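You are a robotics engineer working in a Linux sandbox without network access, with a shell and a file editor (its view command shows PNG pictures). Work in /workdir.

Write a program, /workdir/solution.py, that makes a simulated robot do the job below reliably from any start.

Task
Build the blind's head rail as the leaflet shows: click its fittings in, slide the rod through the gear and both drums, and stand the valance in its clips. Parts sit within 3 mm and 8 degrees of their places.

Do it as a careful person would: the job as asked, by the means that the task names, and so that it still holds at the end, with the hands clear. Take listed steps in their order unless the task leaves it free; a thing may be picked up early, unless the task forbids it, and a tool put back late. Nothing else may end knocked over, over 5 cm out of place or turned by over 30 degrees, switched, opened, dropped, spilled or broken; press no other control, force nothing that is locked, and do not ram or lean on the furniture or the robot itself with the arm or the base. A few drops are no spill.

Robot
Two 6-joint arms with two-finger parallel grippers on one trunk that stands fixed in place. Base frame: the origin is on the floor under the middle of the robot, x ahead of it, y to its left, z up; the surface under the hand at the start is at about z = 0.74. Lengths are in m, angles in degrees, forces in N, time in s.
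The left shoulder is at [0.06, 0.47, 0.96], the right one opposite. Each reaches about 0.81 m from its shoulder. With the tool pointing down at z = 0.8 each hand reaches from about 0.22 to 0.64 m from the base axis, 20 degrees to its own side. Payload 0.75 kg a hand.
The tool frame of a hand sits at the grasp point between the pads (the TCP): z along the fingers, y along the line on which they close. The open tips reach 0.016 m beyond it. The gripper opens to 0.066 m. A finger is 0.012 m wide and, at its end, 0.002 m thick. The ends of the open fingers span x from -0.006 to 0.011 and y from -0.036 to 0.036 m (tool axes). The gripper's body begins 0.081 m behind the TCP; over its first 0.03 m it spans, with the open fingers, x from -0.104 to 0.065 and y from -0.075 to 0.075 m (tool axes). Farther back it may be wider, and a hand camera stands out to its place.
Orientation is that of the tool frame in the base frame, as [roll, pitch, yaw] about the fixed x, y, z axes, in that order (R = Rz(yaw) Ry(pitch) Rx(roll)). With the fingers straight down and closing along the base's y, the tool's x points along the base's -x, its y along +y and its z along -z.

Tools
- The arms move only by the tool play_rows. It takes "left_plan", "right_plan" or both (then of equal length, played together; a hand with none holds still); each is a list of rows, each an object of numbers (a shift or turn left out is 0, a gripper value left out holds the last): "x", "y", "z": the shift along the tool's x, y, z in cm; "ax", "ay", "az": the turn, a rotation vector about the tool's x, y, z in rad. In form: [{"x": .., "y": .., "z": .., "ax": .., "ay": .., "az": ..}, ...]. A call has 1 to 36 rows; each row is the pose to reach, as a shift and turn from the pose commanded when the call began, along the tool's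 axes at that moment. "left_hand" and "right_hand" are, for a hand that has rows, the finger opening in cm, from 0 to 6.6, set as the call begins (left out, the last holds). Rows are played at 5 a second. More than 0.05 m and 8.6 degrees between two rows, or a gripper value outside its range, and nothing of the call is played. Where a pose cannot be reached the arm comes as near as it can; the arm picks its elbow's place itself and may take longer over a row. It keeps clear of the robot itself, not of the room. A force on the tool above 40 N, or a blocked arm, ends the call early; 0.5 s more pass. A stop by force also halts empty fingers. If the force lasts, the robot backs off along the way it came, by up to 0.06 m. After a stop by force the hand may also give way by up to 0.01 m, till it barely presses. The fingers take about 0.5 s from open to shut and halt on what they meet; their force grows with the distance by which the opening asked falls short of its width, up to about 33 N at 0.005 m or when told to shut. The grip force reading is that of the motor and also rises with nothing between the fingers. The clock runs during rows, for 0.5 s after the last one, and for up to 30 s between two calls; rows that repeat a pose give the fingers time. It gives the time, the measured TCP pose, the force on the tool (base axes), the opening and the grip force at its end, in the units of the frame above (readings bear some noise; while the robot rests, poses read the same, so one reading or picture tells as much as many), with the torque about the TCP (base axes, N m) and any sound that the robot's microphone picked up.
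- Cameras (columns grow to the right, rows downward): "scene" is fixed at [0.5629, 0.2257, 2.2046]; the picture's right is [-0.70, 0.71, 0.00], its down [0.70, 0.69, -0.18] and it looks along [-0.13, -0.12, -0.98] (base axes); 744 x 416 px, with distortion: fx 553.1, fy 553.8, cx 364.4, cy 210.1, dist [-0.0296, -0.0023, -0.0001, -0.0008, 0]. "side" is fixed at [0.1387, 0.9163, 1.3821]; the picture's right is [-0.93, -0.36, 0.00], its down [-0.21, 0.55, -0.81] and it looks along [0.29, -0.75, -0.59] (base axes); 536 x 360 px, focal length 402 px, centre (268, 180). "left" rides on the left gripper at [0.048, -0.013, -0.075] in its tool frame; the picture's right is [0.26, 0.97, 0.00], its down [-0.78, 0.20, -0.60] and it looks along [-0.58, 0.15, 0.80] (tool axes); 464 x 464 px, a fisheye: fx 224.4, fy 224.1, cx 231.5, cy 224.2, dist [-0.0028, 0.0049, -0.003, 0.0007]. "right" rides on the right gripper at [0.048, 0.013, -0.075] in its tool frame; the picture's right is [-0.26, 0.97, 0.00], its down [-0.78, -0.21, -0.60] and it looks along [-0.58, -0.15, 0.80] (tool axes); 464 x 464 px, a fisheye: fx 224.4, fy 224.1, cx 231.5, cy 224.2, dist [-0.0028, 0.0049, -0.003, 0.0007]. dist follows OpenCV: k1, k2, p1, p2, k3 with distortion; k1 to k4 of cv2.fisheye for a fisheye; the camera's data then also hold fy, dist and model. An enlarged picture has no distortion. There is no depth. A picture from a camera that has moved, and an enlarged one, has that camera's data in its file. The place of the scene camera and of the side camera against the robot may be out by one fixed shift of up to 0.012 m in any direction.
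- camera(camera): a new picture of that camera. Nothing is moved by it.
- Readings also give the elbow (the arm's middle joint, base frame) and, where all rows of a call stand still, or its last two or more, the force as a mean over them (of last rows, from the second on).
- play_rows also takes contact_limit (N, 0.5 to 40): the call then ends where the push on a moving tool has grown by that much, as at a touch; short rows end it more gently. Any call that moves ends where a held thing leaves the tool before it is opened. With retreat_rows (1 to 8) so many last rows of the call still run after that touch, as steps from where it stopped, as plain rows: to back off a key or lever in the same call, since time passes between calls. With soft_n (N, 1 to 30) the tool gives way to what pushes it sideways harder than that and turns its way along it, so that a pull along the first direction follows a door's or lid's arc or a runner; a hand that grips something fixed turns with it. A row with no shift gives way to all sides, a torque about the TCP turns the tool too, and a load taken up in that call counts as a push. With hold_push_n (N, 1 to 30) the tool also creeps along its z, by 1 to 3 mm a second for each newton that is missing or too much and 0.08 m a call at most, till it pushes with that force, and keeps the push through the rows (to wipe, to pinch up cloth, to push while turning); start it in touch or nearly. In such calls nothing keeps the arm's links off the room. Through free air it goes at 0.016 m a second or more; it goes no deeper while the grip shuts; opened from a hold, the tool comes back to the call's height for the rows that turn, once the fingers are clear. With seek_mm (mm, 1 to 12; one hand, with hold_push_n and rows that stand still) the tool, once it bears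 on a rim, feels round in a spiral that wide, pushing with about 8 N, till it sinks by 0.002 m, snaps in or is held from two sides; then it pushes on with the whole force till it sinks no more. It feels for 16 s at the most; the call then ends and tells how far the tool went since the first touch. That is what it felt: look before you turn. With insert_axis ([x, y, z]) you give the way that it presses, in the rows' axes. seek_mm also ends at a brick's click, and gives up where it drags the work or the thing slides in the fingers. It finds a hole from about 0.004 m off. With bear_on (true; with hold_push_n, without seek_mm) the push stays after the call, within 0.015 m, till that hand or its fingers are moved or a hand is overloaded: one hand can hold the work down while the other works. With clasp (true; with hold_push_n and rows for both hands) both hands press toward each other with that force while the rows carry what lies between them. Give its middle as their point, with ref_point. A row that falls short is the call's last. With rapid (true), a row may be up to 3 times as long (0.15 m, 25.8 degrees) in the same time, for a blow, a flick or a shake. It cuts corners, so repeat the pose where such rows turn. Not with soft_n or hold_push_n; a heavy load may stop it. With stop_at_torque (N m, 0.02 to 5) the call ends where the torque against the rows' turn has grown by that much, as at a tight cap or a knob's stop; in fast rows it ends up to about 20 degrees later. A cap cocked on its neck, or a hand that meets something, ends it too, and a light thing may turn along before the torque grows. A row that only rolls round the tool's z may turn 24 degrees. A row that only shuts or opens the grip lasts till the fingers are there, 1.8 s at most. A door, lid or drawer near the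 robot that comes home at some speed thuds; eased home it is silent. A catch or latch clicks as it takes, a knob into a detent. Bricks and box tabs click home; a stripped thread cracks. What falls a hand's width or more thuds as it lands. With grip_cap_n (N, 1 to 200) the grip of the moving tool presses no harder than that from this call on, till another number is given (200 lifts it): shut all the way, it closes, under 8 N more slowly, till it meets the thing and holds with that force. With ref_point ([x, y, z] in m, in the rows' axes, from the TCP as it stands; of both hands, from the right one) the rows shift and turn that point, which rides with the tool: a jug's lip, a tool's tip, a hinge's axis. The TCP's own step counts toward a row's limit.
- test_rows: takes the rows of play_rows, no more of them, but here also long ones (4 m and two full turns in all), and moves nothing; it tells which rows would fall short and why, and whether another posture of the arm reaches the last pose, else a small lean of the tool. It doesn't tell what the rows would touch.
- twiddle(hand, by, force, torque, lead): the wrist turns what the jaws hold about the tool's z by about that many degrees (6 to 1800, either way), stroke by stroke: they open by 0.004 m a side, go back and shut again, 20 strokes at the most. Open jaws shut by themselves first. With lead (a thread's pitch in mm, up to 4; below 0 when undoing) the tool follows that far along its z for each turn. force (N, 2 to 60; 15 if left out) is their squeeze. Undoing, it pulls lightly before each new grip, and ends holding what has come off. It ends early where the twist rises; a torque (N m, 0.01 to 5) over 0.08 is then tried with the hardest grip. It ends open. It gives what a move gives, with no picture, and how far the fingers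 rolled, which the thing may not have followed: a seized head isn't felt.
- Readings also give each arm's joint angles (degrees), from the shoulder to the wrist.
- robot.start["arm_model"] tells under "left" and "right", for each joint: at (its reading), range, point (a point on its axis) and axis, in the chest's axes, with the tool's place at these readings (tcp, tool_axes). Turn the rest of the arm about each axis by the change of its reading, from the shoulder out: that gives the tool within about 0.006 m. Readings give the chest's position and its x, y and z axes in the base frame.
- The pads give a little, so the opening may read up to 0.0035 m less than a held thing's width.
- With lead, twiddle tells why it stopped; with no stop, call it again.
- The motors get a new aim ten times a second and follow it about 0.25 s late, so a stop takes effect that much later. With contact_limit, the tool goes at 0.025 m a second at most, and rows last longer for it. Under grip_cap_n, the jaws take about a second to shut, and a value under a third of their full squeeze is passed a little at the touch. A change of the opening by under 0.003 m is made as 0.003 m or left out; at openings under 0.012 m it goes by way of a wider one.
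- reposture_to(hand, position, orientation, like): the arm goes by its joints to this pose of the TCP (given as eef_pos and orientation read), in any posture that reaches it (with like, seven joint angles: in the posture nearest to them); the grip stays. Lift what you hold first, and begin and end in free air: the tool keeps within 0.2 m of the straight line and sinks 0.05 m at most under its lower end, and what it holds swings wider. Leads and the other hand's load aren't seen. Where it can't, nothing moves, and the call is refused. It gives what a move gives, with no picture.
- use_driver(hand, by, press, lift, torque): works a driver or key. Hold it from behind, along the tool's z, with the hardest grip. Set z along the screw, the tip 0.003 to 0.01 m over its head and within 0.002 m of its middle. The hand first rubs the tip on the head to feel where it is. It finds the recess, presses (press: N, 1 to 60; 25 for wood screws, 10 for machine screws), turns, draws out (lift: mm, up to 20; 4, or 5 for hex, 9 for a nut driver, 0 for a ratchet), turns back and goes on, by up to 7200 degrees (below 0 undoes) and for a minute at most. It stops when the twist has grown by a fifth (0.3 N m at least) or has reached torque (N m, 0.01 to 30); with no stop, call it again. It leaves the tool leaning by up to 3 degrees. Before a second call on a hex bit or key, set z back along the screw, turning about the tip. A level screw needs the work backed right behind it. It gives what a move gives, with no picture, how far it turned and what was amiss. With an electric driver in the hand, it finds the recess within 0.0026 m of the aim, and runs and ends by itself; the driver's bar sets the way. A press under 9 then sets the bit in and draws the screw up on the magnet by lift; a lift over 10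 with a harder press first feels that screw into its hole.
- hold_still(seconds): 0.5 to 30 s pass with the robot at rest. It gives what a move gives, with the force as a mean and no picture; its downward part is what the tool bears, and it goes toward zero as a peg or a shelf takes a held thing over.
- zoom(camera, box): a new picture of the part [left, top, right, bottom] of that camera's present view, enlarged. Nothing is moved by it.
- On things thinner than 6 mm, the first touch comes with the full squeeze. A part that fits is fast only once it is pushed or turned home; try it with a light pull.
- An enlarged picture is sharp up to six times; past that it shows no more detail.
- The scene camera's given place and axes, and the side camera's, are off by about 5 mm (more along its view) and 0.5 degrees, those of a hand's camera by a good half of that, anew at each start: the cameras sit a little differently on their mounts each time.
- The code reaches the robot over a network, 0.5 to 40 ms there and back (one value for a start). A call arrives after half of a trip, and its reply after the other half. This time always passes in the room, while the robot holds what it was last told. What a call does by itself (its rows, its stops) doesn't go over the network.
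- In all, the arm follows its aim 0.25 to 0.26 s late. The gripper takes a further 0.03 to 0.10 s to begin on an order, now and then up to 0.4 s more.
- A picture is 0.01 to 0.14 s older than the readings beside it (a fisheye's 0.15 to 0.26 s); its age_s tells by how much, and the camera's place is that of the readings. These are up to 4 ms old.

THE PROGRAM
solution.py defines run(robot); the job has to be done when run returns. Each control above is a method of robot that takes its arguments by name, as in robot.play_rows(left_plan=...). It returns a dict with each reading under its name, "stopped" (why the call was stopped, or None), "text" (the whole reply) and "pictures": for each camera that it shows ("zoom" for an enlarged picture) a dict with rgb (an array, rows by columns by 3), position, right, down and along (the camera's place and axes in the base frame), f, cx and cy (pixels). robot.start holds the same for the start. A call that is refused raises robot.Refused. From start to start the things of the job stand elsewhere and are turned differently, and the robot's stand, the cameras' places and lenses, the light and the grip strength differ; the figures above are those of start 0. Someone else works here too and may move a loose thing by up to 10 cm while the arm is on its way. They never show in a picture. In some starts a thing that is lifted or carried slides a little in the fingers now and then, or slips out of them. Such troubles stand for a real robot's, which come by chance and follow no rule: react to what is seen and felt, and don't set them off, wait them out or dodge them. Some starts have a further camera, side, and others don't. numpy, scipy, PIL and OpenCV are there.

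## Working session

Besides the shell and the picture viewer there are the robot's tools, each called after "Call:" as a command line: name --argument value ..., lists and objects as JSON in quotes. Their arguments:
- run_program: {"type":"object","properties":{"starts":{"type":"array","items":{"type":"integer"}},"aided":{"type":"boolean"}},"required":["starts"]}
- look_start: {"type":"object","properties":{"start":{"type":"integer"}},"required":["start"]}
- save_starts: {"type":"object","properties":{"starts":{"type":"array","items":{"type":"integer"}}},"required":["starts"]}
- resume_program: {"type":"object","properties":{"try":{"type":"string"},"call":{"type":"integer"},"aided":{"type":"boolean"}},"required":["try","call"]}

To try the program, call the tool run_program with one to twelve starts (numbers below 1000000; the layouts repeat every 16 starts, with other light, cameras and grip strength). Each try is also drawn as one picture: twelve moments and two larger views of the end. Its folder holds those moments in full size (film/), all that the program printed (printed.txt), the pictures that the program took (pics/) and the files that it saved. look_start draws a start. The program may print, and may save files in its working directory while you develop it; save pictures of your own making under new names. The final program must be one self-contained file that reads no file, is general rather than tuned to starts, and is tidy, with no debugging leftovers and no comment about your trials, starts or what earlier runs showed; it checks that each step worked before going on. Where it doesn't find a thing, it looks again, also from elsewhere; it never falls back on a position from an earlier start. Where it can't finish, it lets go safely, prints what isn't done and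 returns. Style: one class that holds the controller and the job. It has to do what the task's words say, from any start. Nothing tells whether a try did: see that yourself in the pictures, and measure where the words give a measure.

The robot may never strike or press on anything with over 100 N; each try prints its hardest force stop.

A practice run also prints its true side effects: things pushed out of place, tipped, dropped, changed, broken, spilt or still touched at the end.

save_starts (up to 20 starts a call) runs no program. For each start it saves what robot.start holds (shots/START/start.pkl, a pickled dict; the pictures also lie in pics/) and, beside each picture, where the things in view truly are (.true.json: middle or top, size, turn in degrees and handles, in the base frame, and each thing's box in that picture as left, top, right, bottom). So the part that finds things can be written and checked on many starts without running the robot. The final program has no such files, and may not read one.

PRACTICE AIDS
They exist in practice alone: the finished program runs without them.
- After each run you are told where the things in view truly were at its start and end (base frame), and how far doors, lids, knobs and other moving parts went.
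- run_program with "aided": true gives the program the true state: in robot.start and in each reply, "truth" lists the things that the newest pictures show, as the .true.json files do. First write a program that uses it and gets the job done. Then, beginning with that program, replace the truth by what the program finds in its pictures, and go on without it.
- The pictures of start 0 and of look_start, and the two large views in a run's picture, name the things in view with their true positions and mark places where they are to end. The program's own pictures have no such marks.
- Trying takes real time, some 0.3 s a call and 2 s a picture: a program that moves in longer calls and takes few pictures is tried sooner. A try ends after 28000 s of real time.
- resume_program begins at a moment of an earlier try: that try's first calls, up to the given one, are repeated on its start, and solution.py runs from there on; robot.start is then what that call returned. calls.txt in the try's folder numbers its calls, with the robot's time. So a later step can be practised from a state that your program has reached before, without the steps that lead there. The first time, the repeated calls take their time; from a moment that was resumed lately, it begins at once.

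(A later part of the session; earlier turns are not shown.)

```bash
cd /workdir && cat src/d_shapes.py && cat dbg.py x6.py x9.py x11.py
```

```text
# ---------------------------------------------------------------- the gripper (mm, in the tool's frame)

TABLE = 0.74
OPEN = 0.066
DROP = 0.004                    # how far a thing may fall, where the fingers would meet the table before it does
CRUISE = TABLE + 0.075          # the height at which the hand and its load pass over the work
TIP = shift(3.8, 0, 15.6)       # the middle between the fingertips


def finger_pieces():
    """The finger on the +y side of the shut gripper."""
    def corners(x, z, outer):
        return [(x, 0.098 * (15.65 - z) - 0.1, z), (x, outer, z)]

    front, back = corners(19.2, -38.5, 25.7), corners(-22.9, -44.6, 28.5)
    knuckle = [p for a in np.arange(24) * math.pi / 12 for p in corners(21.1 + 7.8 * math.sin(a), 7.8 * math.cos(a) - 51.3, 24.2)]
    root = front + corners(-22.9, -44.6, 24.2) + corners(-26.3, -56, 24.2) + corners(21.1, -56, 24.2)
    return [np.vstack([box((-1.4, 9.0), (-0.1, 0.02), (15.65,)), front, back]), np.array(knuckle), np.array(root)]


def hand_probes():
    """Points on the hand's surface: their places, how they move with the opening, and the room that each needs."""
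    rows = []
    for depth in (0, 2, 4.5, 7, 10, 13, 16, 20, 24, 28, 33, 38, 44, 50, 57, 65, 74, 85):
        x0, x1, y0, y1 = (np.interp(depth, (0, 54, 62, 85), side) for side in
                          ((-2, -21.5, -26, -27), (9.5, 21, 29, 27), (0, 5.3, 6, 6), (0.8, 26, 26, 24)))
        xs = np.linspace(x0, x1, 5)
        ring = [(x, y1) for x in xs] + [(x, y0) for x in xs[::2]] + [(x, (y0 + y1) / 2) for x in (x0, x1)]
        rows += [(x, side * y, 15.65 - depth, side / 2, max(depth - 25, 0) * 0.06) for x, y in ring for side in (1, -1)]
    body = [box(np.linspace(-27, 27, 4), np.linspace(-75, 75, 11), (-81,)), box((-27, 27), (-75, -38, 0, 38, 75), (-105,)),
            box((43, 54, 65), (-24, -8, 8, 24), (-73, -90)), box((-104, -85, -66, -47), (-21, 0, 21), (-94, -125)),
            box((-35, 35), (-35, 35), (-140, -175, -215))]
    rows = np.array(rows + [(*point, 0, 5) for point in np.vstack(body)])
    return Record(points=rows[:, :3] * MM, spread=rows[:, 3:4] * Y, room=rows[:, 4] * MM)


def hand_points(tool, opening):
    return apply(tool, HAND.points + HAND.spread * opening)


def hand_room(tool, opening, obstacles, care=1.0):
    """How much room the hand has to spare in this pose."""
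    points = hand_points(tool, opening)
    return (np.minimum(clearance(points, obstacles), points[:, 2] - TABLE + 1.5 * MM) - care * HAND.room).min()


FINGERS = [solid([mirrored(piece, 1, side) for piece in finger_pieces()]) for side in (1, -1)]
FINGER_ROOTS = [solid([box((-24, 19), (-side * 6, side * 22), (-81, -54))], spacing=20) for side in (1, -1)]
PALM = solid([box((-27, 30), (-75, 75), (-110, -80))], spacing=20)
HAND = hand_probes()
ARM_BASES = [barrel([(835, 112), (960, 112)], side * 470, 60, 16)[:, ::-1] for side in (1, -1)]      # with the room they need
PLATFORM = solid([box((-200, 185), (-605, 605), (780, 835)), *ARM_BASES], spacing=50)


# ---------------------------------------------------------------- the kit (mm; x along the rail, z up)

def both_ways(piece, x=-1, y=1):
    return [piece, mirrored(piece, x, y)]


def rail_pieces():
    ribs = (-220.6, -205.2, -187.2, -157.1, -121.8, -77.7, 77.7, 121.8, 150.1, 186.3, 205.2, 220.6)
    nubs = [x + side * 10.9 for x in (-139, 0, 139) for side in (1, -1)]
    return ([box((-222, 222), (-28.5, 28.5), (0, 1.9))] + both_ways(box((-222, 222), (26.1, 28.5), (0, 39.8)), 1, -1)
            + [box((x - 1, x + 1), (-15.1, 15.1), (1.9, 7.5)) for x in ribs]
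            + [box((x - 1.5, x + 1.5), (-28.5, -26.1), (39.8, 42.5)) for x in nubs])


def rest_pieces():
    blocks = [((-13, 63), (0, 6)), ((-12.9, 8.6), (6, 16)), ((-12.9, -5.3), (6, 22.2)), ((5.3, 8.6), (6, 22.2)),
              ((33.4, 39.4), (6, 25.8)), ((47.3, 53.4), (6, 25.8))]
    return [box((-110, 110), (15.2, 35), (0, 6))] + [p for ys, zs in blocks for p in both_ways(box((110, 130), ys, zs))]


def board_pieces():
    return ([box((-150, 150), (-30, 30), (0, 6)), box((-6, 144), (0, 1.8), (6, 40))]
            + [box((x - 12.5, x + 12.5), (y - 0.8, y + 0.8), (6, 8.6)) for x in (-115, -40) for y in (-12.8, 12.8)])


def cradle_pieces():
    post = prism((15, 20), [(7.55, 3.2), (20.1, 3.2), (20.1, 34.6), (11, 34.6), (7.55, 24.7)])
    return ([box((-20, 20), (-25, 25), (0, 3.2))] + both_ways(box((15, 20), (-7.55, 7.55), (3.2, 13.4)))
            + both_ways(post) + both_ways(mirrored(post, 1, -1)))


def clip_pieces():
    span = (-7.9, 7.9)
    return [prism(span, [(-3, 0), (0, 4.1), (0, 42), (-1.4, 42), (-3, 40.4)]), box(span, (0, 6.4), (38.2, 42)),
            prism(span, [(3.3, 38.2), (6.4, 38.2), (6.4, 26.1), (4.6, 26.1), (3.3, 28.6)]), box(span, (-13.1, -3), (0, 4.1)),
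            prism(span, [(-13.1, 4.1), (-10, 4.1), (-10, 16.2), (-12, 21.2), (-13.1, 21.2)])]


def resting_poses(body, twins):
    """The poses in which the body can lie on a level top, the steadiest first."""
    cells = np.random.default_rng(0).uniform(body.low, body.high, (4000, 3))
    middle = cells[piece_depths(body, cells).min(1) < 0].mean(0)
    planes, found = ConvexHull(body.corners).equations, []
    for plane in planes[np.argsort(-(planes[:, :3] @ middle + planes[:, 3]))]:
        down = plane[:3]
        if any((twin[:3, :3] @ down) @ other[2, :3] < -0.97 for _, other in found for twin in twins):
            continue
        forth = unit(np.cross(Y if abs(down[1]) < 0.8 else Z, -down))
        frame = pose((0, 0, -plane[3]), [forth, np.cross(-down, forth), -down])
        corners = apply(frame, body.corners)
        foot = ConvexHull(corners[corners[:, 2] < 0.01 * MM, :2]).equations
        margin = -(foot[:, :2] @ apply(frame, middle)[:2] + foot[:, 2]).max()
        if margin > 0.8 * MM:
            frame[:2, 3] = -apply(frame, body.centre)[:2]
            found.append((margin / apply(frame, middle)[2], frame))
    return [frame for _, frame in sorted(found, key=lambda one: -one[0])]


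def kind(name, pieces, tint, fillet=0.0, spacing=1.0, twins=(), rolls=False, count=1, rests=None, usual=1, steady=1):
    """A kind of thing. Its twins are the turns about its middle that leave it looking the same.

    Of its rests, the first `usual` are those in which it is mostly found, and the first `steady` are fit to put it down in.
    """
    body = solid(pieces, fillet, spacing)
    twins = [np.eye(4)] + [pose(body.centre) @ turn(axis, 180) @ pose(-body.centre) for axis in twins]
    return Record(name=name, body=body, tint=np.float32(tint), twins=twins, rolls=rolls, count=count, usual=usual,
                  steady=steady, long=body.radius > 0.1, rests=rests or resting_poses(body, twins))


# A tint is a list of shades: (brightness, red, blue) against the table in logarithms, then their spreads.
WHITE = [(0.6, -0.13, 0.09, 0.4, 0.05, 0.07)]
GREY = [(0.4, -0.18, 0.16, 0.35, 0.05, 0.06)]
CREAM = [(0.67, -0.1, -0.01, 0.3, 0.04, 0.06)]
BLUE = [(0.0, -0.58, 0.52, 0.45, 0.2, 0.16)]
WOOD = [(0.4, 0.065, -0.16, 0.25, 0.04, 0.08), (-0.35, 0.2, -0.38, 0.3, 0.05, 0.1)]
BLACK = [(-0.25, -0.125, 0.125, 0.35, 0.05, 0.06), (-1.15, -0.04, 0.06, 0.3, 0.08, 0.1)]
BRASS = [(0.1, 0.04, -0.6, 0.5, 0.07, 0.2)]
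ORANGE = [(0.4, 0.01, -0.18, 0.25, 0.035, 0.06), (0.5, 0.14, -0.32, 0.25, 0.06, 0.2), (-0.1, 0.29, -0.7, 0.3, 0.05, 0.18),
          (-0.85, 0.41, -1.0, 0.35, 0.08, 0.22)]

LEVEL = [np.eye(4)]
RAIL = kind('head rail', rail_pieces(), WHITE, 0.3, 1.5, rests=LEVEL)
REST = kind('rest', rest_pieces(), WOOD, 0.0, 1.5, rests=LEVEL)
BOARD = kind('board', board_pieces(), WOOD, 0.0, 1.5, rests=LEVEL)
LEAFLET = kind('leaflet', [prism((-210, 210), [(0, 0), (148, 257), (149, 256.4), (1, 0)])], WHITE, 0.0, 3.0, rests=LEVEL)
ROD = kind('tilt rod', [barrel([(-176, 1.5), (-168, 3.2), (168, 3.2), (176, 1.5)], sides=16)], GREY, 0.0, 1.5,
           rolls=True, rests=[shift(z=3)])
VALANCE = kind('valance', [box((-225, 225), (-3, 3), (0, 52))], WHITE, 0.3, 1.5, (Z,), rests=LEVEL)
GEAR = kind('tilt gear', [box((-13, 13), (-25, 25), (0, 8.4)), barrel([(-13, 13), (13, 13)], 0, 20.6)]
            + both_ways(box((-11.2, 11.2), (10.7, 22.8), (8.4, 28.8)), 1, -1), GREY, 0.8, twins=(Z,), steady=2)
LOCK = kind('cord lock', [box((-16, 16), (-25, 25), (0, 8.3))] + both_ways(box((12.3, 16), (-20, 20), (8.3, 31.7)))
            + both_ways(barrel([(-12.3, 4.8), (12.3, 4.8)], 8.1, 23.6, 16), 1, -1), BLACK + BRASS, 0.5, twins=(Z,), steady=3)
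CRADLE = kind('drum cradle', cradle_pieces(), CREAM, 0.3, twins=(Z,), count=2, steady=3)
DRUM = kind('ladder drum', [barrel([(-20, 7), (20, 7)]), barrel([(-13.5, 11.6), (-12, 13), (12, 13), (13.5, 11.6)])],
            BLUE, twins=(X, Y, Z), rolls=True, count=2, rests=[shift(z=13), shift(z=20) @ turn(Y, 90)])
COVER = kind('drum cover', [box((-21, 21), (-22, 22), (7.3, 9.7)), box((-4.9, 4.9), (-14.7, 14.7), (9.7, 19.8))]
             + both_ways(prism((15, 20), [(-9.2, 7.3), (9.2, 7.3), (-7, 0), (7, 0)])), GREY, 0.3, twins=(Z,), count=2)
PLATE = kind('end plate', [box((-5.5, 5.5), (-25.5, 25.5), (0, 36.7))], BLACK, 0.3, twins=(X, Y, Z), count=2, steady=3)
PLATE.rests.insert(1, PLATE.rests[0] @ PLATE.twins[3])
CLIP = kind('valance clip', clip_pieces(), ORANGE, 0.2, 0.7, count=3, usual=2, steady=2)
CLIP.rests.sort(key=lambda rest: -abs(rest[2, 0]))
FITTINGS = [GEAR, LOCK, CRADLE, DRUM, COVER, PLATE, CLIP]


# ---------------------------------------------------------------- how the parts can be held, and where they go

def grips(kind, pinches):
    """All ways to hold a thing, from pinches given as (middle, closing axis, width, cost).

    Each way has the tool's pose in the thing's frame, with the fingertips a little past the pinch's middle.
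    It costs more if a finger that strays a little would snag on the thing.
    """
    found = {}
    for middle, axis, width, cost in pinches:
        for twin, side, angle in itertools.product(kind.twins, (1, -1), np.arange(0, 360, 7.5)):
            closing = side * twin[:3, :3] @ axis
            forth = rotation(closing * angle * DEG) @ np.roll(axis, 1)
            tool = pose(apply(twin, np.array(middle) * MM) + 3 * MM * forth,
                        np.array([np.cross(closing, forth), closing, forth]).T) @ inverse(TIP)
            points = hand_points(tool, width * MM)
            if piece_depths(kind.body, points).min() > -0.5 * MM:
                strays = [points + 2.5 * MM * way for way in (*np.eye(3), *-np.eye(3)) if not way @ axis]
                snags = piece_depths(kind.body, np.vstack(strays)).min() < -0.5 * MM
                found[tuple(np.round(tool, 4).flat)] = tool, width * MM, cost + 2 * snags
    tools, widths, costs = map(np.array, zip(*found.values()))
    return Record(tools=tools, widths=widths, costs=costs, twists=np.zeros((len(tools), 3)))


def twisted(ways):
    """These grips with the fingers askew on the thing: not fit for placing it exactly, but they reach more."""
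    rows = []
    for tool, width, cost in zip(ways.tools, ways.widths, ways.costs):
        for roll, degrees in itertools.product((1, 2), (-38, -26, -16, -8, 8, 16, 26, 38)):
            twist, span = np.roll(tool[:3, 1], roll) * degrees * DEG, (width + 0.01 * math.sin(abs(degrees) * DEG)) / math.cos(degrees * DEG)
            if span < OPEN - 5 * MM:
                rows.append((nudge(tool @ TIP, (0, 0, 0, *twist)) @ inverse(TIP), span, cost + 2 + abs(degrees) / 8, twist @ tool[:3, :3]))
    return Record(**dict(zip(('tools', 'widths', 'costs', 'twists'), map(np.array, zip(*rows)))))


GEAR.grips = grips(GEAR, [((0, 0, 14), X, 26, 0), ((0, 0, 27), X, 26, 0.6), ((0, 0, 19), Y, 45.6, 0)])
LOCK.grips = grips(LOCK, [((0, 0, 18), X, 32, 0), ((0, 0, 26), X, 32, 0.4), ((0, 0, 4.2), Y, 50, 1)])
CRADLE.grips = grips(CRADLE, [((0, 0, 11), X, 40, 0), ((0, 13, 20), X, 40, 0.7), ((0, 14.5, 28), X, 40, 1.2),
                              ((17.5, 0, 18), Y, 40.2, 2)])
DRUM.grips = grips(DRUM, [((0, 0, 0), Y, 26, 0), ((4.5, 0, 0), Y, 26, 0.5), ((0, 0, 0), X, 40, 2)])
COVER.grips = grips(COVER, [((0, 0, 16), X, 9.8, 0), ((0, 0, 16), Y, 29.4, 0.3), ((0, 0, 18), X, 9.8, 0.8), ((0, 0, 18), Y, 29.4, 1),
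                            ((0, 0, 8.5), Y, 44, 1.5), ((0, 0, 6), X, 42, 2)])
PLATE.grips = grips(PLATE, [((0, 0, 22), X, 11, 0), ((0, 0, 30), X, 11, 0.4), ((0, 0, 18.35), Y, 51, 0.3),
                            ((1.5, 0, 22), Y, 51, 0), ((0, 0, 18.35), Z, 36.7, 0.5)])
CLIP.grips = grips(CLIP, [((0, 1.7, 34), Y, 9.4, 0), ((2, 1.7, 36), Y, 9.4, 0.3), ((-2, 1.7, 36), Y, 9.4, 0.3),
                          ((0, -6.55, 11), Y, 13.1, 1), ((0, -1, 21), Z, 42, 2)])
VALANCE.grips = grips(VALANCE, [((x, 0, 45), Y, 6, x / 60) for x in (24, 45, 66)])
RAIL.grips = grips(RAIL, [((x, -27.3, 34), Y, 2.4, abs(x) / 60) for x in (-90, -60, -30, 30, 60, 90)])


def rod_grips(places, rolls, leans, depths):
    """Ways to hold the rod from above, with the hand leaning toward its rear end and the fingertips so far past its axis."""
    ways = np.array(list(itertools.product(places, rolls, leans, depths)))
    tools = [shift(x) @ turn(X, roll) @ turn(Y, -lean) @ DOWN @ shift(z=depth) @ inverse(TIP) for x, roll, lean, depth in ways]
    return Record(tools=np.array(tools), widths=np.full(len(ways), 6 * MM), twists=np.zeros((len(ways), 3)),
                  costs=np.abs(ways[:, 0] + 25) / 100 + max(depths) - ways[:, 3])


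ROD.grips = rod_grips((0, -25, -50), range(-45, 46, 15), range(0, 46, 5), (4, 2, 1))


def rail_presses():
    """Poses in which the shut fingers hold the rail down: by the right cover's knob, or by its floor near the right end."""
    turns = [turn(Z, way) @ turn(Y, lean) @ turn(Z, yaw) @ DOWN
             for way in range(-90, 1, 15) for lean in range(0, 46, 9) for yaw in range(0, 360, 15)]
    spots = (99.8, 0, 50.4), (213, 0, 1.9), (193, 0, 1.9), (193, 16, 1.9), (211, 18, 1.9)
    return np.array([shift(x, y, z + 5.2 * abs(tool[2, 0])) @ tool @ inverse(TIP) for x, y, z in spots for tool in turns])


RAIL_PRESSES = rail_presses()
ROD_PUSHES = np.array([turn(X, roll) @ turn(Y, -lean) @ turn(Z, 90 * side) @ DOWN @ shift(0, 3 * side, 6.5) @ inverse(TIP)
                       for roll in range(-30, 31, 5) for lean in (5, 10, 15) for side in (1, -1)])      # from its rear end
ROD_TIP, ROD_AXIS = 176, 23.7
HOLES = (-185, -120, 80)        # where the holes of the gear and of the drums begin along the rail
ON_REST = [(ROD, shift(0, 0, 19)), (VALANCE, shift(0, 43.3, 6))]
ON_FIN = [shift(x, 0.9, 6) @ turn(Z, yaw) @ shift(y=-1.9) for x in range(15, 130, 18) for yaw in (0, 180)]     # for clips
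FIN_GATES = ((34, -2), (8, 0))
DRUM_DROP = 5                   # a drum is let go this far above its seat, which leaves the fingers more room


def leaflet_steps():
    """Each step has a kind of thing, its seat on the rail, and the gates on its way down to there.

    A gate is a narrow gap: how high above its seat the thing is when it gets there, and how far aside it should be.
    """
    inside = ((37, 0), (4.5, 0))
    rows = [('the', GEAR, (-172.2, 0, 3), inside), ('the', LOCK, (168.2, 0, 3), inside)]
    for kind, z, gates in ((CRADLE, 3, inside), (DRUM, 23.8, ((16, 0),)), (COVER, 30.6, ((7, 0),))):
        rows += [('the left', kind, (-99.8, 0, z), gates), ('the right', kind, (99.8, 0, z), gates)]
    rows += [('the', ROD, (-24, 0, ROD_AXIS), ()), ('the left', PLATE, (-213, 0, 3), inside), ('the right', PLATE, (213, 0, 3), inside)]
    rows += [(which, CLIP, (x, -28.5, 1.6), ((38, -2), (13, 0))) for which, x in (('the left', -139), ('the middle', 0), ('the right', 139))]
    rows += [('the', VALANCE, (0, -35, 5.7), ((38, -3), (17, 0.5)))]
    return [Record(name=f'{which} {kind.name}', kind=kind, seat=shift(*place), gates=gates, clicks=kind not in (DRUM, ROD, VALANCE))
            for which, kind, place, gates in rows]


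STEPS = leaflet_steps()
import pickle,time,traceback,os,io,sys
np.set_printoptions(precision=1,suppress=True,linewidth=200)
KN={k.name:k for k in FITTINGS+[RAIL,BOARD,REST,LEAFLET,ROD,VALANCE]}
KN.update({s.name:s for s in STEPS})
class Proxy:
    def __init__(s,robot): s.r=robot; s.n=0; s.start=robot.start; s.Refused=robot.Refused; s.t=0; s.f=open('calls.log','w'); s.truth=None
    def __getattr__(s,name):
        def call(**k):
            r=getattr(s.r,name)(**k); s.n+=1; s.t=r.get('time',s.t); s.truth=r.get('truth',s.truth)
            s.f.write(f'--- {s.n} {name}\n'+r['text']+'\n'); s.f.flush(); return r
        return call
def short(t): return t.kind.name.split()[-1][:4] if hasattr(t.kind,'name') else 'fing'
class J(HeadRailJob):
    save_pics=True
    def log(s,*a): s.lf.write(f'{s.robot.t:6.1f} c{s.robot.n} '+' '.join(str(x) for x in a)+'\n'); s.lf.flush()
    def __init__(s,robot):
        s.lf=open('log.txt','w'); s.npic=0; os.makedirs('ov',exist_ok=True); super().__init__(Proxy(robot))
    def read(s,reply):
        r=super().read(reply)
        for l in reply['text'].splitlines():
            if l.startswith('heard'): s.log('  SOUND',l)
        if reply.get('stopped'): s.log('STOP',reply['stopped'])
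        if 'out of reach' in reply['text']: s.log('OUT OF REACH')
        return r
    def measure(s,picture,camera,things,*a,**k):
        before=[s.relative(t,camera) for t in things]; g=super().measure(picture,camera,things,*a,**k)
        if things and things[0].at is None: return g
        s.npic+=1; C=s.place(camera)
        s.log(f'  look{s.npic}',' '.join(f'{short(t)}{getattr(t,"found",0)*100:.0f}'+(f'{C[:3,:3]@gap(s.relative(t,camera),b)[:3]/MM}' if k<2 else '') for k,(t,b) in enumerate(zip(things,before))))
        if s.save_pics:
            items=[(t.kind.body,s.relative(t,camera)) for t in things]+[(b,inverse(C)@f) for b,f in s.screens(camera,things)]
            im=(255*(np.clip(picture['rgb'][...,::-1],0,255)/255.)**0.75).astype(np.uint8); im=cv2.resize(im,None,fx=2,fy=2,interpolation=cv2.INTER_CUBIC)
            for k in range(len(things)):
                e=edge_samples(picture,items,k,4,1500)
                for u,v in (project(picture,apply(items[k][1],e.points))+0.5)*2-0.5: cv2.circle(im,(int(u*16),int(v*16)),14,[(0,255,0),(0,0,255),(255,0,255),(0,255,255),(255,255,0)][k%5],-1,cv2.LINE_AA,4)
            cv2.imwrite(f'ov/{s.npic:03d}.jpg',im)
        return g
    def err(s,arm,tool): return gap(s.place(arm)@TIP,tool@TIP)/DOUBT_UNITS
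    def notice_shift(s,picture,camera,thing):
        b=thing.frame.copy(); super().notice_shift(picture,camera,thing)
        if not np.array_equal(b,thing.frame): s.log('  SHIFT',short(thing),'held' if thing.parent in s.arms else '',gap(thing.frame,b)/DOUBT_UNITS)
    def sink(s,arm,tool,*a,**k):
        n=s.robot.n; e=s.err(arm,tool); super().sink(arm,tool,*a,**k); s.log('  sink',s.robot.n-n,e[:3],'->',s.err(arm,tool),round(arm.drag[1]/DEG,2))
    def set_fingers(s,arm,o): super().set_fingers(arm,o); s.log(f'  fingers {o/MM:.1f} -> {arm.width/MM:.1f}')
    def bear_down(s,arm,force,*a,**k):
        T=s.place(arm); r=super().bear_down(arm,force,*a,**k); s.log('  bear',force,s.err(arm,T)); return r
    def pick(s,thing,leg):
        s.log('PICK',short(thing),leg.arm.name,f'w{leg.width/MM:.0f} o{leg.opening/MM:.0f} tw{np.linalg.norm(leg.twist)/DEG:.0f} legs{leg.legs} cost{leg.cost:.1f}',s.middle_of(thing)/MM,'z',(s.place(thing)@leg.grip)[:3,2]*10); super().pick(thing,leg)
        s.log('  in hand',gap(inverse(TIP)@thing.frame@leg.grip@TIP,np.eye(4))/DOUBT_UNITS)
    def put_down(s,thing,leg): s.log('PUT',short(thing),leg.frame[:3,3]/MM); super().put_down(thing,leg)
    def offset(s,thing,base,seat):
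        r=super().offset(thing,base,seat); s.log('  offset',r,rotvec(s.relative(thing,base)[:3,:3]@seat[:3,:3].T)/DEG); return r
    def make_room(s,thing,goals): s.log('MAKE ROOM',short(thing)); super().make_room(thing,goals)
    def shift_rail(s): s.log('RAIL at',s.place(s.rail)[:3,3]/MM); super().shift_rail(); s.log('RAIL now',s.place(s.rail)[:3,3]/MM)
    def insert(s,thing,leg,*a):
        s.log('INSERT',short(thing),'on',short(a[0]),f'release{leg.release/MM:.0f}','z',(leg.frame@inverse(thing.frame))[:3,2]*10); r=super().insert(thing,leg,*a); s.log('  seated',r,thing.frame[:3,3]/MM,rotvec(thing.frame[:3,:3])/DEG); return r
    def slide(s,arm,tip,*a):
        r=super().slide(arm,tip,*a); s.log('  slide',round(tip),apply(s.relative(arm.held,s.rail),ROD_TIP*MM*X)/MM,rotvec(s.relative(arm.held,s.rail)[:3,:3])/DEG); return r
    def watch_rod(s,arm):
        super().watch_rod(arm); s.log('  watched',apply(s.relative(arm.held,s.rail),ROD_TIP*MM*X)/MM)
    def push_rod(s,rod,home):
        s.log('PUSH',round(s.rod_tip(rod),1)); s.pushing=True
        try: super().push_rod(rod,home)
        finally: s.pushing=False
    def glide(s,arm,tool,*a,**k):
        super().glide(arm,tool,*a,**k)
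        if getattr(s,'pushing',0): B=inverse(s.place(s.rail)); s.log('  glide',arm.name,(B@tool@TIP)[:3,3]/MM,'->',(B@s.place(arm)@TIP)[:3,3]/MM)
    def hold_rail(s,arm):
        super().hold_rail(arm); T=s.relative(arm,s.rail)@TIP; s.log('HOLD',T[:3,3]/MM,'z',T[:3,2]*10)
    def locate_rail(s,arm):
        b=s.place(s.rail); super().locate_rail(arm); s.log('  rail moved',gap(s.place(s.rail),b)/DOUBT_UNITS)
    def survey(s):
        s.log('SURVEY'); super().survey(); s.log('  lost',[short(t) for t in s.things if t.lost])
    def take_note(s,thing,seen,camera):
        if s.robot.t>40: s.log('  NOTE',short(thing),s.middle_of(thing)/MM,'->',apply(seen.frame,seen.kind.body.centre)/MM,'up',seen.frame[2,:3],f'f{seen.found:.2f} c{seen.colour:.2f} m{seen.merit:.1f}')
        super().take_note(thing,seen,camera)
    def inspect(s,thing,spot):
        s.log('INSPECT',short(thing),spot/MM); r=super().inspect(thing,spot); s.log('  ->',r); return r
    def recover(s): s.log('TROUBLE',getattr(s,'last','')); super().recover()
    def fit_part(s,step):
        try: return super().fit_part(step)
        except Exception as e: s.last=str(e); raise
    def fit_rod(s,step):
        try: return super().fit_rod(step)
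        except Exception as e: s.last=str(e); raise
    def fit(s,picture,camera,things):
        s.nfit=getattr(s,'nfit',0)+1; return super().fit(picture,camera,things)
    def snap(s,camera,box=None):
        p=super().snap(camera,box); os.makedirs('raw',exist_ok=True); cv2.imwrite(f'raw/{s.robot.n:04d}.png',p['rgb'][...,::-1])
        node=s.scene if camera=='scene' else s.arms[camera=='right'].camera
        if node is not s.scene:
            with open(f'raw/{s.robot.n:04d}.pkl','wb') as f: s.pickler(f).dump(dict({k:v for k,v in s.__dict__.items() if k not in('robot','lf','table_marks')},shot=({k:v for k,v in p.items() if k!='rgb'},node)))
        return p
    def pickler(s,f):
        for a in s.arms: a.lens=dict(a.lens,rgb=np.zeros(a.lens['rgb'].shape[:2]+(0,)))
        class P(pickle.Pickler):
            def persistent_id(p,o): return next((n for n,k in KN.items() if k is o),None) if isinstance(o,Record) else None
        return P(f)
    def checkpoint(s,name):
        with open(f'ck_{name}.pkl','wb') as f: s.pickler(f).dump({k:v for k,v in s.__dict__.items() if k not in('robot','lf')})
        s.log('CHECKPOINT',name,'rail',s.place(s.rail)[:3,3]/MM)
    def restore(s,fn):
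        class U(pickle.Unpickler):
            def persistent_load(p,n): return KN[n]
        s.__dict__.update(U(open(fn,'rb')).load())
        for a in s.arms: a.bearing=getattr(a,'bearing',False)
        s.mishaps=[]; s.target=DOWN
def run(robot):
    j=J(robot); t0=time.time()
    try:
        j.prepare(); j.checkpoint('prep')
        for k,step in enumerate(STEPS): j.carry_out(step); j.checkpoint(f's{k}')
        for arm in j.arms: j.park(arm)
        j.log('DONE')
    except Exception: j.log(traceback.format_exc())
    j.log('real',time.time()-t0,'cpu',time.process_time())
def run(robot):
    import glob,re
    best=None
    for f in glob.glob('/workdir/runs/*/log.txt'):
        for m in re.finditer(r'([\d.]+) c(\d+) CHECKPOINT (\w+)',open(f).read()):
            if abs(float(m[1])-robot.start['time'])<0.06:
                j=J.__new__(J); j.restore(os.path.dirname(f)+f'/ck_{m[3]}.pkl')
                d=sum(np.linalg.norm(a.reading[:3,3]-robot.start[a.name+'_eef_pos']) for a in j.arms)
                if best is None or d<best[0]: best=(d,j,int(m[2]),m[3],f)
    d,j,n,name,f=best
    j.lf=open('log.txt','w'); os.makedirs('ov',exist_ok=True); j.robot=Proxy(robot); j.robot.n=n; j.robot.t=robot.start['time']; t0=time.time()
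    j.log('RESUME',f,name,d)
    first=0 if name=='prep' else int(name[1:])+1
    try:
        for k,step in list(enumerate(STEPS))[first:first+COUNT]: j.carry_out(step); j.checkpoint(f's{k}')
        for arm in j.arms: j.park(arm)
        j.log('DONE')
    except Exception: j.log(traceback.format_exc())
    j.log('real',time.time()-t0,'cpu',time.process_time())
COUNT=3
class K(J):
    def tell(s,tag):
        try:
            s.robot.camera(camera='scene'); T=s.robot.truth; T=T['things'] if isinstance(T,dict) else T; T={t['name']:t for t in T}
            r,v=T['head rail'],T['valance']; d=(np.array(v['centre'])-r['centre'])/MM; a=r['yaw']*DEG
            s.log('TRUTH',tag,np.array([d[0]*math.cos(a)+d[1]*math.sin(a),-d[0]*math.sin(a)+d[1]*math.cos(a),d[2]]),'belief',s.relative(s.thing_of(VALANCE),s.rail)[:3,3]/MM)
        except Exception as e: s.log('no truth',repr(e))
    def watch_end(s,v):
        b=v.frame.copy(); r=super().watch_end(v); R=s.relative_rates(v,s.rail); s.log('END',r,gap(v.frame,b)/DOUBT_UNITS,'sd',np.sqrt(np.diag(R@s.covariance@R.T))[:3]/MM); s.tell('end'); return r
    def insert(s,thing,leg,*a):
        if thing.kind is VALANCE and s.err0:
            e,s.err0=s.err0,0; good=inverse(s.place(s.rail))@leg.frame; leg.frame=s.place(s.rail)@shift(e)@good
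            r=super().insert(thing,leg,*a); thing.frame=shift(-e)@thing.frame; s.log('INJECTED',e); return r
        return super().insert(thing,leg,*a)
def run(robot):
    j=K(robot); t0=time.time(); j.err0=[0,17,-17,4,-4,9,-9,0][int(abs(robot.start['left_eef_pos'][0])*1e4)%8]
    try:
        j.prepare(); j.checkpoint('prep')
        for k,step in list(enumerate(STEPS))[11:]: j.carry_out(step); j.checkpoint(f's{k}')
        for arm in j.arms: j.park(arm)
        j.log('DONE')
    except Exception: j.log(traceback.format_exc())
    j.log('real',time.time()-t0,'cpu',time.process_time())
```

```bash
cd /workdir && cat src/a_geom.py src/b_fit.py
```

```text
import itertools
import math
from types import SimpleNamespace as Record

import cv2
import numpy as np
from scipy.spatial import ConvexHull
from scipy.spatial.transform import Rotation

MM = 0.001
DEG = math.pi / 180
X, Y, Z = np.eye(3)


# ---------------------------------------------------------------- rigid poses

def unit(v):
    return v / (np.linalg.norm(v, axis=-1, keepdims=True) + 1e-12)


def rotation(vector):
    return cv2.Rodrigues(np.asarray(vector, float))[0]


def rotvec(matrix):
    sine = 0.5 * np.array([matrix[2, 1] - matrix[1, 2], matrix[0, 2] - matrix[2, 0], matrix[1, 0] - matrix[0, 1]])
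    size, cosine = math.sqrt(sine @ sine), 0.5 * (matrix[0, 0] + matrix[1, 1] + matrix[2, 2] - 1)
    if cosine < -0.9:
        return Rotation.from_matrix(matrix[:3, :3]).as_rotvec()
    return sine * (math.atan2(size, cosine) / size) if size > 1e-12 else sine


def pose(position=(0, 0, 0), axes=None):
    out = np.eye(4)
    out[:3, 3] = position
    if axes is not None:
        out[:3, :3] = axes
    return out


def shift(x=0.0, y=0.0, z=0.0):
    """A shift given in mm."""
    return pose((x * MM, y * MM, z * MM))


def turn(axis, degrees):
    return pose(axes=rotation(axis * degrees * DEG))


def inverse(frame):
    return pose(-frame[:3, :3].T @ frame[:3, 3], frame[:3, :3].T)


def apply(frame, points):
    return np.asarray(points) @ frame[:3, :3].T + frame[:3, 3]


def nudge(frame, step):
    """The frame shifted by step[:3] and turned about its own origin by step[3:], both in the outer axes."""
    return pose(frame[:3, 3] + step[:3], rotation(step[3:]) @ frame[:3, :3])


def gap(goal, frame):
    """The step that nudges the frame onto the goal."""
    return np.concatenate([goal[:3, 3] - frame[:3, 3], rotvec(goal[:3, :3] @ frame[:3, :3].T)])


def cross_matrix(v):
    return np.array([[0, -v[2], v[1]], [v[2], 0, -v[0]], [-v[1], v[0], 0]])


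# ---------------------------------------------------------------- solids made of convex pieces (corners in mm)

def box(xs, ys, zs):
    return np.array([(x, y, z) for x in xs for y in ys for z in zs], float)


def prism(span, outline):
    """An outline in (y, z), drawn out along x."""
    return np.array([(x, y, z) for x in span for y, z in outline], float)


def barrel(profile, y=0.0, z=0.0, sides=24):
    """A round piece along x, from a list of (x, radius)."""
    angles = np.arange(sides) * 2 * math.pi / sides
    return np.array([(x, y + r * math.sin(a), z + r * math.cos(a)) for x, r in profile for a in angles])


def mirrored(piece, x=1, y=1):
    return piece * np.array([x, y, 1.0])


def piece_depths(body, points):
    """For each point and piece, how far the point lies outside the piece (below zero: inside)."""
    return np.maximum.reduceat(points @ body.planes[:, :3].T + body.planes[:, 3], body.starts, axis=1)


def solid(pieces, fillet=0.0, spacing=1.0):
    """A body with the planes of its pieces and with samples along the edges that a camera can show."""
    planes, starts, edges, corners, splits = [], [], [], [], []
    for piece in pieces:
        piece = np.asarray(piece, float) * MM
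        hull = ConvexHull(piece)
        starts.append(len(planes))
        for plane in hull.equations:
            if all(plane[:3] @ other[:3] < 1 - 1e-7 for other in planes[starts[-1]:]):
                planes.append(plane)
        for face, others in enumerate(hull.neighbors):
            for k, other in enumerate(others):
                first, second = hull.equations[face, :3], hull.equations[other, :3]
                if other > face and first @ second < 1 - 1e-7:
                    edges.append((np.delete(hull.simplices[face], k) + len(corners), first, second))
        corners.extend(piece)
        splits.append(len(corners))
    corners = np.array(corners)
    rows = []
    for (a, b), first, second in edges:
        count = max(1, int(np.linalg.norm(corners[b] - corners[a]) / (spacing * MM)))
        rows += [(a, b, (k + 0.5) / count, *first, *second) for k in range(count)]
    rows = np.array(rows)
    body = Record(planes=np.array(planes), starts=np.array(starts), corners=corners, splits=splits[:-1], spacing=spacing * MM)
    ends, part = rows[:, :2].astype(int), rows[:, 2:3]
    points = corners[ends[:, 0]] * (1 - part) + corners[ends[:, 1]] * part
    along, first, second = unit(corners[ends[:, 1]] - corners[ends[:, 0]]), rows[:, 3:6], rows[:, 6:9]
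    across = np.cross(along, first)
    filled = sum(piece_depths(body, points + 0.1 * MM * (math.cos(a) * first + math.sin(a) * across)).min(1) < 0
                 for a in (np.arange(16) + 0.5) * math.pi / 8)
    sharp = (first * second).sum(1) < 0.9
    keep = np.where(sharp, (filled != 8) & (filled < 15), filled <= 8)
    body.points, body.along, body.first, body.second = points[keep], along[keep], first[keep], second[keep]
    body.ends, body.part = ends[keep], part[keep]
    body.sharp, body.hollow = sharp[keep], filled[keep] > 8
    body.fillet = np.where(body.sharp & ~body.hollow, fillet * MM, 0.0)[:, None]
    body.rank = (np.arange(keep.sum()) * 0.6180339887) % 1
    body.low, body.high = corners.min(0), corners.max(0)
    body.centre, body.radius = (body.low + body.high) / 2, np.linalg.norm(body.high - body.low) / 2
    return body


def clearance(points, obstacles, most=0.02):
    """How far each point lies from the obstacles, a list of (body, pose), up to a limit."""
    room, low, high = np.full(len(points), most), points.min(0), points.max(0)
    for body, frame in obstacles:
        centre = apply(frame, body.centre)
        if np.linalg.norm(centre - np.clip(centre, low, high)) < body.radius + most:
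            local = (points - frame[:3, 3]) @ frame[:3, :3]
            near = ((local > body.low - most) & (local < body.high + most)).all(1)
            if near.any():
                room[near] = np.minimum(room[near], piece_depths(body, local[near]).min(1))
    return room


def blocked(body, eye, points):
    """Which sight lines from the eye to the points (both in the body's frame) pass through the body."""
    out = np.zeros(len(points), bool)
    rays = points - eye
    with np.errstate(divide='ignore', invalid='ignore'):
        a, b = (body.low - eye) / rays, (body.high - eye) / rays
        near = np.maximum(np.minimum(a, b).max(1), 0) < np.minimum(np.maximum(a, b).min(1), 1)
        if near.any():
            slope = rays[near].astype(np.float32) @ body.planes[:, :3].T.astype(np.float32) + np.float32(1e-12)
            cut = -(body.planes[:, :3] @ eye + body.planes[:, 3]).astype(np.float32) / slope
            enter = np.maximum.reduceat(np.where(slope < 0, cut, 0), body.starts, axis=1)
            leave = np.minimum.reduceat(np.where(slope > 0, cut, 1), body.starts, axis=1)
            out[near] = (np.maximum(enter, 0) < np.minimum(leave, 1)).any(1)
    return out


# ---------------------------------------------------------------- cameras

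def camera_pose(picture):
    axes = np.array([picture['right'], picture['down'], picture['along']], float).T
    u, _, vt = np.linalg.svd(axes)
    return pose(picture['position'], u @ vt)


def project(picture, points):
    """Pixels of points that are given in the camera's frame."""
    x, y, z = points[..., 0], points[..., 1], points[..., 2]
    model, k = picture.get('model'), picture.get('dist')
    if model == 'fisheye':
        r = np.hypot(x, y) + 1e-12
        angle = np.arctan2(r, z)
        a2 = angle * angle
        scale = angle * (1 + a2 * (k[0] + a2 * (k[1] + a2 * (k[2] + a2 * k[3])))) / r
        x, y = x * scale, y * scale
    else:
        z = np.maximum(z, 1e-4)
        x, y = x / z, y / z
        if k is not None:
            r2 = np.minimum(x * x + y * y, 2.0)
            gain = 1 + r2 * (k[0] + r2 * (k[1] + r2 * k[4]))
            x, y = (x * gain + 2 * k[2] * x * y + k[3] * (r2 + 2 * x * x),
                    y * gain + k[2] * (r2 + 2 * y * y) + 2 * k[3] * x * y)
    return np.stack([picture['f'] * x + picture['cx'] - 0.5,
                     picture.get('fy', picture['f']) * y + picture['cy'] - 0.5], -1)


def in_picture(picture, points, pixels, margin=4):
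    height, width = picture['rgb'].shape[:2]
    inside = ((pixels[..., 0] > margin) & (pixels[..., 0] < width - 1 - margin) & (pixels[..., 1] > margin)
              & (pixels[..., 1] < height - 1 - margin) & (points[..., 2] > 0.01))
    if picture.get('model') == 'fisheye':
        inside &= np.hypot(pixels[..., 0] - picture['cx'], pixels[..., 1] - picture['cy']) < 1.04 * picture['f']
    return inside


def sample(image, pixels):
    pixels = np.asarray(pixels, np.float32)
    flat = pixels.reshape(-1, 1, 2) if pixels.ndim == 2 else pixels
    out = cv2.remap(image, flat[..., 0], flat[..., 1], cv2.INTER_LINEAR, borderMode=cv2.BORDER_REPLICATE)
    return out[:, 0] if pixels.ndim == 2 else out


# ---------------------------------------------------------------- fitting the edges of solids to a picture

def prepare(picture):
    """Adds the smoothed picture and its colour gradients, scaled so that 1 is a faint edge."""
    if 'slopes' not in picture:
        raw = np.asarray(picture['rgb'], np.float32)
        smooth = cv2.GaussianBlur(raw, (0, 0), 0.8)
        slopes = [cv2.Sobel(smooth, cv2.CV_32F, 1 - k, k, scale=0.125) for k in (0, 1)]
        size = np.sqrt((slopes[0] ** 2 + slopes[1] ** 2).mean(2))
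        noise = float(np.percentile(size[::3, ::3], 35))
        picture.update(smooth=smooth, slopes=slopes,
                       faint=0.4 + 2.0 * noise + 0.012 * cv2.blur(smooth.mean(2), (5, 5)))
    return picture


def edge_samples(picture, items, index, step=3.0, most=500):
    """The visible edge samples of one of the items, a list of (body, its pose in the camera's frame)."""
    body, frame = items[index][:2]
    eye = inverse(frame)[:3, 3]
    sight = eye - body.points
    first, second = (sight * body.first).sum(1), (sight * body.second).sum(1)
    distance = np.linalg.norm(sight, axis=1)
    outline = first * second < 0
    density = body.spacing * picture['f'] / distance / step
    chosen = np.flatnonzero((outline | (body.sharp & (first > 0))) & (body.rank < density))
    seen = apply(frame, body.points[chosen])
    chosen = chosen[in_picture(picture, seen, project(picture, seen))]
    if len(chosen) > 2 * most:
        chosen = chosen[body.rank[chosen] < np.minimum(density[chosen], 1) * 2 * most / len(chosen)]
    sight, n1, n2 = unit(sight[chosen]), body.first[chosen], body.second[chosen]
    outward = unit(np.cross(body.along[chosen], sight))
    outward *= np.sign((outward * (n1 + n2)).sum(1, keepdims=True) + 1e-12)
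    probes = apply(frame, body.points[chosen] + 0.3 * MM * sight + 0.05 * MM * unit(n1 + n2))
    clear = np.ones(len(chosen), bool)
    for other, place, *_ in items:
        back = inverse(place)
        clear[clear] = ~blocked(other, back[:3, 3], apply(back, probes[clear]))
    clear &= np.linalg.norm(np.cross(body.along[chosen], sight), axis=1) > 0.3
    bulge = np.where(outline[chosen, None], outward, unit(n1 + n2))
    core = (n1 + n2) / np.maximum(1 + (n1 * n2).sum(1, keepdims=True), 0.5)
    points = body.points[chosen] + body.fillet[chosen] * (bulge - core)
    weight = np.where(body.hollow[chosen], 0.4, np.where(outline[chosen], 1.0, 0.6))
    chosen = chosen[clear]
    return Record(index=chosen, points=points[clear], along=body.along[chosen], outward=outward[clear],
                  weight=weight[clear], outline=outline[chosen] & ~body.hollow[chosen])


def edge_geometry(picture, frame, edges):
    """Pixels, outward normals in the picture, and how a nudge of the pose moves each sample along its normal."""
    points = apply(frame, edges.points)
    pixels = project(picture, points)
    rates = np.stack([project(picture, points + 1e-6 * axis) - pixels for axis in (X, Y, Z)], -1) * 1e6
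    tangent = unit(np.einsum('nij,nj->ni', rates, edges.along @ frame[:3, :3].T))
    normal = np.stack([-tangent[:, 1], tangent[:, 0]], -1)
    pull = np.einsum('ni,nij->nj', normal, rates)
    sign = np.sign((pull * (edges.outward @ frame[:3, :3].T)).sum(1, keepdims=True) + 1e-12)
    pull *= sign
    return pixels, normal * sign, np.hstack([pull, np.cross(points - frame[:3, 3], pull)])


def edge_profiles(picture, pixels, normal, reach):
    """How clearly the picture shows an edge of each sample's direction, pixel by pixel along its normal."""
    offsets = np.arange(-reach, reach + 1, dtype=np.float32)
    spots = pixels[:, None] + offsets[None, :, None] * normal[:, None]
    gx, gy = (np.mean([sample(slope, spots + run * normal[:, None, ::-1] * (1, -1)) for run in range(-4, 5, 2)], axis=0)
              for slope in picture['slopes'])
    nx, ny = normal[:, None, :1].astype(np.float32), normal[:, None, 1:].astype(np.float32)
    across = np.sqrt(((gx * nx + gy * ny) ** 2).mean(2))
    along = np.sqrt(((gy * nx - gx * ny) ** 2).mean(2))
    strength = (np.maximum(across - 1.2 * along, 0) / sample(picture['faint'], spots))[:, 1:-1]
    left, middle, right = across[:, :-2], across[:, 1:-1], across[:, 2:]
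    peak = (middle >= left) & (middle > right)
    fine = 0.5 * (left - right) / np.minimum(left - 2 * middle + right, -1e-6)
    quality = strength ** 2 / (0.25 + strength ** 2) * (0.7 + 0.3 * np.tanh(strength / 4))
    return offsets[1:-1] + np.clip(fine, -0.5, 0.5), np.where(peak, quality, 0)


def match_edges(picture, items, frames, samples, reach):
    """For all samples: the candidate edges, and the rates by which the items' nudges move the samples."""
    rows, offsets, qualities = [], [], []
    for k, (frame, edges) in enumerate(zip(frames, samples)):
        if len(edges.points):
            pixels, normal, rates = edge_geometry(picture, frame, edges)
            offset, quality = edge_profiles(picture, pixels, normal, reach)
            row = np.zeros((len(rates), 6 * len(frames)))
            row[:, 6 * k:6 * k + 6] = rates
            rows.append(row)
            offsets.append(offset)
            qualities.append(quality)
    return np.vstack(rows), np.vstack(offsets), np.vstack(qualities)


def best_match(offsets, qualities, moved, width):
    miss = offsets - moved[:, None]
    support = qualities * np.exp(-0.5 * (miss / width) ** 2)
    best = support.argmax(1)[:, None]
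    return np.take_along_axis(miss, best, 1)[:, 0], np.take_along_axis(support, best, 1)[:, 0]


def fit_edges(picture, items, count, spread, search=True, trust=0.05):
    """Fits the first `count` items to the picture; the others only hide things.

    `spread` maps independent unit errors to the items' nudges. The result holds the fitted poses, the
    information that the picture gives on their nudges, and for each item the share of its edges that were found.
    """
    prepare(picture)
    start = [item[1] for item in items[:count]]

    def placed(errors):
        steps = (spread @ errors).reshape(-1, 6)
        return [nudge(frame, step) for frame, step in zip(start, steps)]

    def visible(frames, step, most):
        scene = [(item[0], frame) for item, frame in zip(items, frames)] + list(items[count:])
        return [edge_samples(picture, scene, k, step, most) for k in range(count)]

    def descend(errors, rates, offsets, qualities, weight, widths):
        change = np.zeros(len(errors))
        for width in widths:
            miss, support = best_match(offsets, qualities, rates @ change, width)
            pull = weight * support / (support + 0.25) * trust * 4 / width ** 2
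            change += np.linalg.solve(rates.T @ (rates * pull[:, None]) + np.eye(len(errors)),
                                      rates.T @ (pull * miss) - errors - change)
        miss, support = best_match(offsets, qualities, rates @ change, widths[-1])
        merit = (weight * support).sum() * trust * 4 - 0.5 * (errors + change) @ (errors + change)
        return errors + change, merit

    guesses = [np.zeros(spread.shape[1])]
    samples = visible(start, 5.0, 160)
    if sum(len(edges.points) for edges in samples) < 8:
        return None
    if search:
        guesses += coarse_guesses(picture, start, samples, spread)
    outcomes = []
    for errors in guesses:
        frames = placed(errors)
        if errors.any():
            samples = visible(frames, 5.0, 160)
        if sum(len(edges.points) for edges in samples) >= 8:
            weight = np.concatenate([edges.weight for edges in samples])
            for reach, widths in ((9, (3.0, 2.5, 2.0)), (5, (1.6, 1.2, 1.0))):
                rates, offsets, qualities = match_edges(picture, items, placed(errors), samples, reach)
                errors, merit = descend(errors, rates @ spread, offsets, qualities, weight, widths)
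            outcomes.append((merit, errors))
    errors = max(outcomes, key=lambda outcome: outcome[0])[1]
    samples = visible(placed(errors), 2.5, 450)
    weight = np.concatenate([edges.weight for edges in samples])
    if len(weight) < 8:
        return None
    for widths in ((1.2, 1.0, 0.8), (0.8, 0.7, 0.7)):
        rates, offsets, qualities = match_edges(picture, items, placed(errors), samples, 4)
        before = errors
        errors, _ = descend(errors, rates @ spread, offsets, qualities, weight, widths)
    miss, support = best_match(offsets, qualities, rates @ spread @ (errors - before), 0.8)
    pull = weight * support / (support + 0.25) * trust * 4 / 0.7 ** 2
    owner = np.concatenate([np.full(len(edges.points), k) for k, edges in enumerate(samples)])
    amount = np.bincount(owner, weight, count)
    return Record(frames=placed(errors), errors=errors, information=rates.T @ (rates * pull[:, None]),
                  gradient=rates.T @ (pull * miss), amount=amount, samples=samples, miss=miss, support=support,
                  found=np.bincount(owner, weight * support, count) / np.maximum(amount, 1e-9))


def direction_maps(picture, window, cell):
    """For eight directions: how clearly each cell of the window shows an edge that runs that way."""
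    gx, gy = (slope[window] for slope in picture['slopes'])
    xx, yy, xy = (a[..., 0] * b[..., 0] + a[..., 1] * b[..., 1] + a[..., 2] * b[..., 2]
                  for a, b in ((gx, gx), (gy, gy), (gx, gy)))
    size = np.hypot(xx - yy, 2 * xy) + np.float32(1e-6)
    strength = size / (3 * picture['faint'][window] ** 2)
    quality = strength / (3 + strength) * (0.6 + 0.4 * strength / (40 + strength))
    cosine, sine = (xx - yy) / size, 2 * xy / size
    maps = []
    for k in range(8):
        match = np.maximum(cosine * np.float32(math.cos(k * math.pi / 4)) + sine * np.float32(math.sin(k * math.pi / 4)), 0)
        maps.append(cv2.dilate(quality * match * match, np.ones((cell, cell), np.uint8), anchor=(0, 0))[::cell, ::cell])
    return np.stack(maps, -1)


def coarse_guesses(picture, frames, samples, spread, keep=3):
    """Errors within the spread under which the samples fall near edges of their own direction."""
    pixels, normals, rates = [], [], []
    for k, (frame, edges) in enumerate(zip(frames, samples)):
        if len(edges.points):
            here, normal, _ = edge_geometry(picture, frame, edges)
            steps = [project(picture, apply(nudge(frame, 1e-5 * step), edges.points)) - here for step in np.eye(6)]
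            pixels.append(here)
            normals.append(normal)
            rates.append(np.stack(steps, -1) * 1e5 @ spread[6 * k:6 * k + 6])
    pixels, normals, rates = np.vstack(pixels), np.vstack(normals), np.vstack(rates)
    weight = np.concatenate([edges.weight for edges in samples]).astype(np.float32)
    _, sizes, axes = np.linalg.svd(rates.reshape(-1, rates.shape[2]) / math.sqrt(len(rates)), full_matrices=False)
    axes, sizes = axes[sizes > 0.3], sizes[sizes > 0.3]
    if not len(sizes) or sizes[0] < 0.8:
        return []
    rates = (rates @ axes.T).astype(np.float32)
    reach = min(3.5 * sizes[0] + 6, 120)
    left, top = np.maximum(pixels.min(0) - reach, 0).astype(int)
    right, bottom = (pixels.max(0) + reach).astype(int)
    cell = 2 if sizes[0] > 4 else 1
    maps = direction_maps(picture, (slice(top, bottom), slice(left, right)), cell)
    direction = np.rint(np.arctan2(normals[:, 1], normals[:, 0]) * 8 / math.pi).astype(int)[:, None] % 8
    base = ((pixels - (left, top) + 0.5) / cell).astype(np.float32)
    random = np.random.default_rng(0)
    crowd = random.normal(size=(1500, len(sizes))) * 1.25
    for width in np.geomspace(max(sizes[0] / 3.5, 1.8), 1.3, 4):
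        span = 2 * int(0.7 * width / cell + 0.5) + 1
        field = cv2.GaussianBlur(cv2.dilate(maps, np.ones((span, span), np.uint8)), (0, 0), 0.6 * width / cell)
        field -= 0.5 * cv2.blur(field, (4 * span + 5, 4 * span + 5))
        u, v = (np.clip(base[:, k:k + 1] + rates[:, k] @ (crowd.T / cell).astype(np.float32), 0,
                        field.shape[1 - k] - 1).astype(np.int32) for k in (0, 1))
        merit = weight @ field[v, u, direction] / weight.sum() - 0.002 * (crowd ** 2).sum(1)
        order, leaders = np.argsort(-merit)[:300], []
        while len(order) and len(leaders) < 10:
            leaders.append(crowd[order[0]])
            order = order[np.linalg.norm((crowd[order] - leaders[-1]) * sizes, axis=1) > 1.5 * width]
        scatter = np.minimum(0.8 * width / sizes, 0.8)
        crowd = np.vstack([leaders] + [leader + random.normal(size=(90, len(sizes))) * scatter for leader in leaders])
    return [leader @ axes for leader in leaders[:keep]]
```

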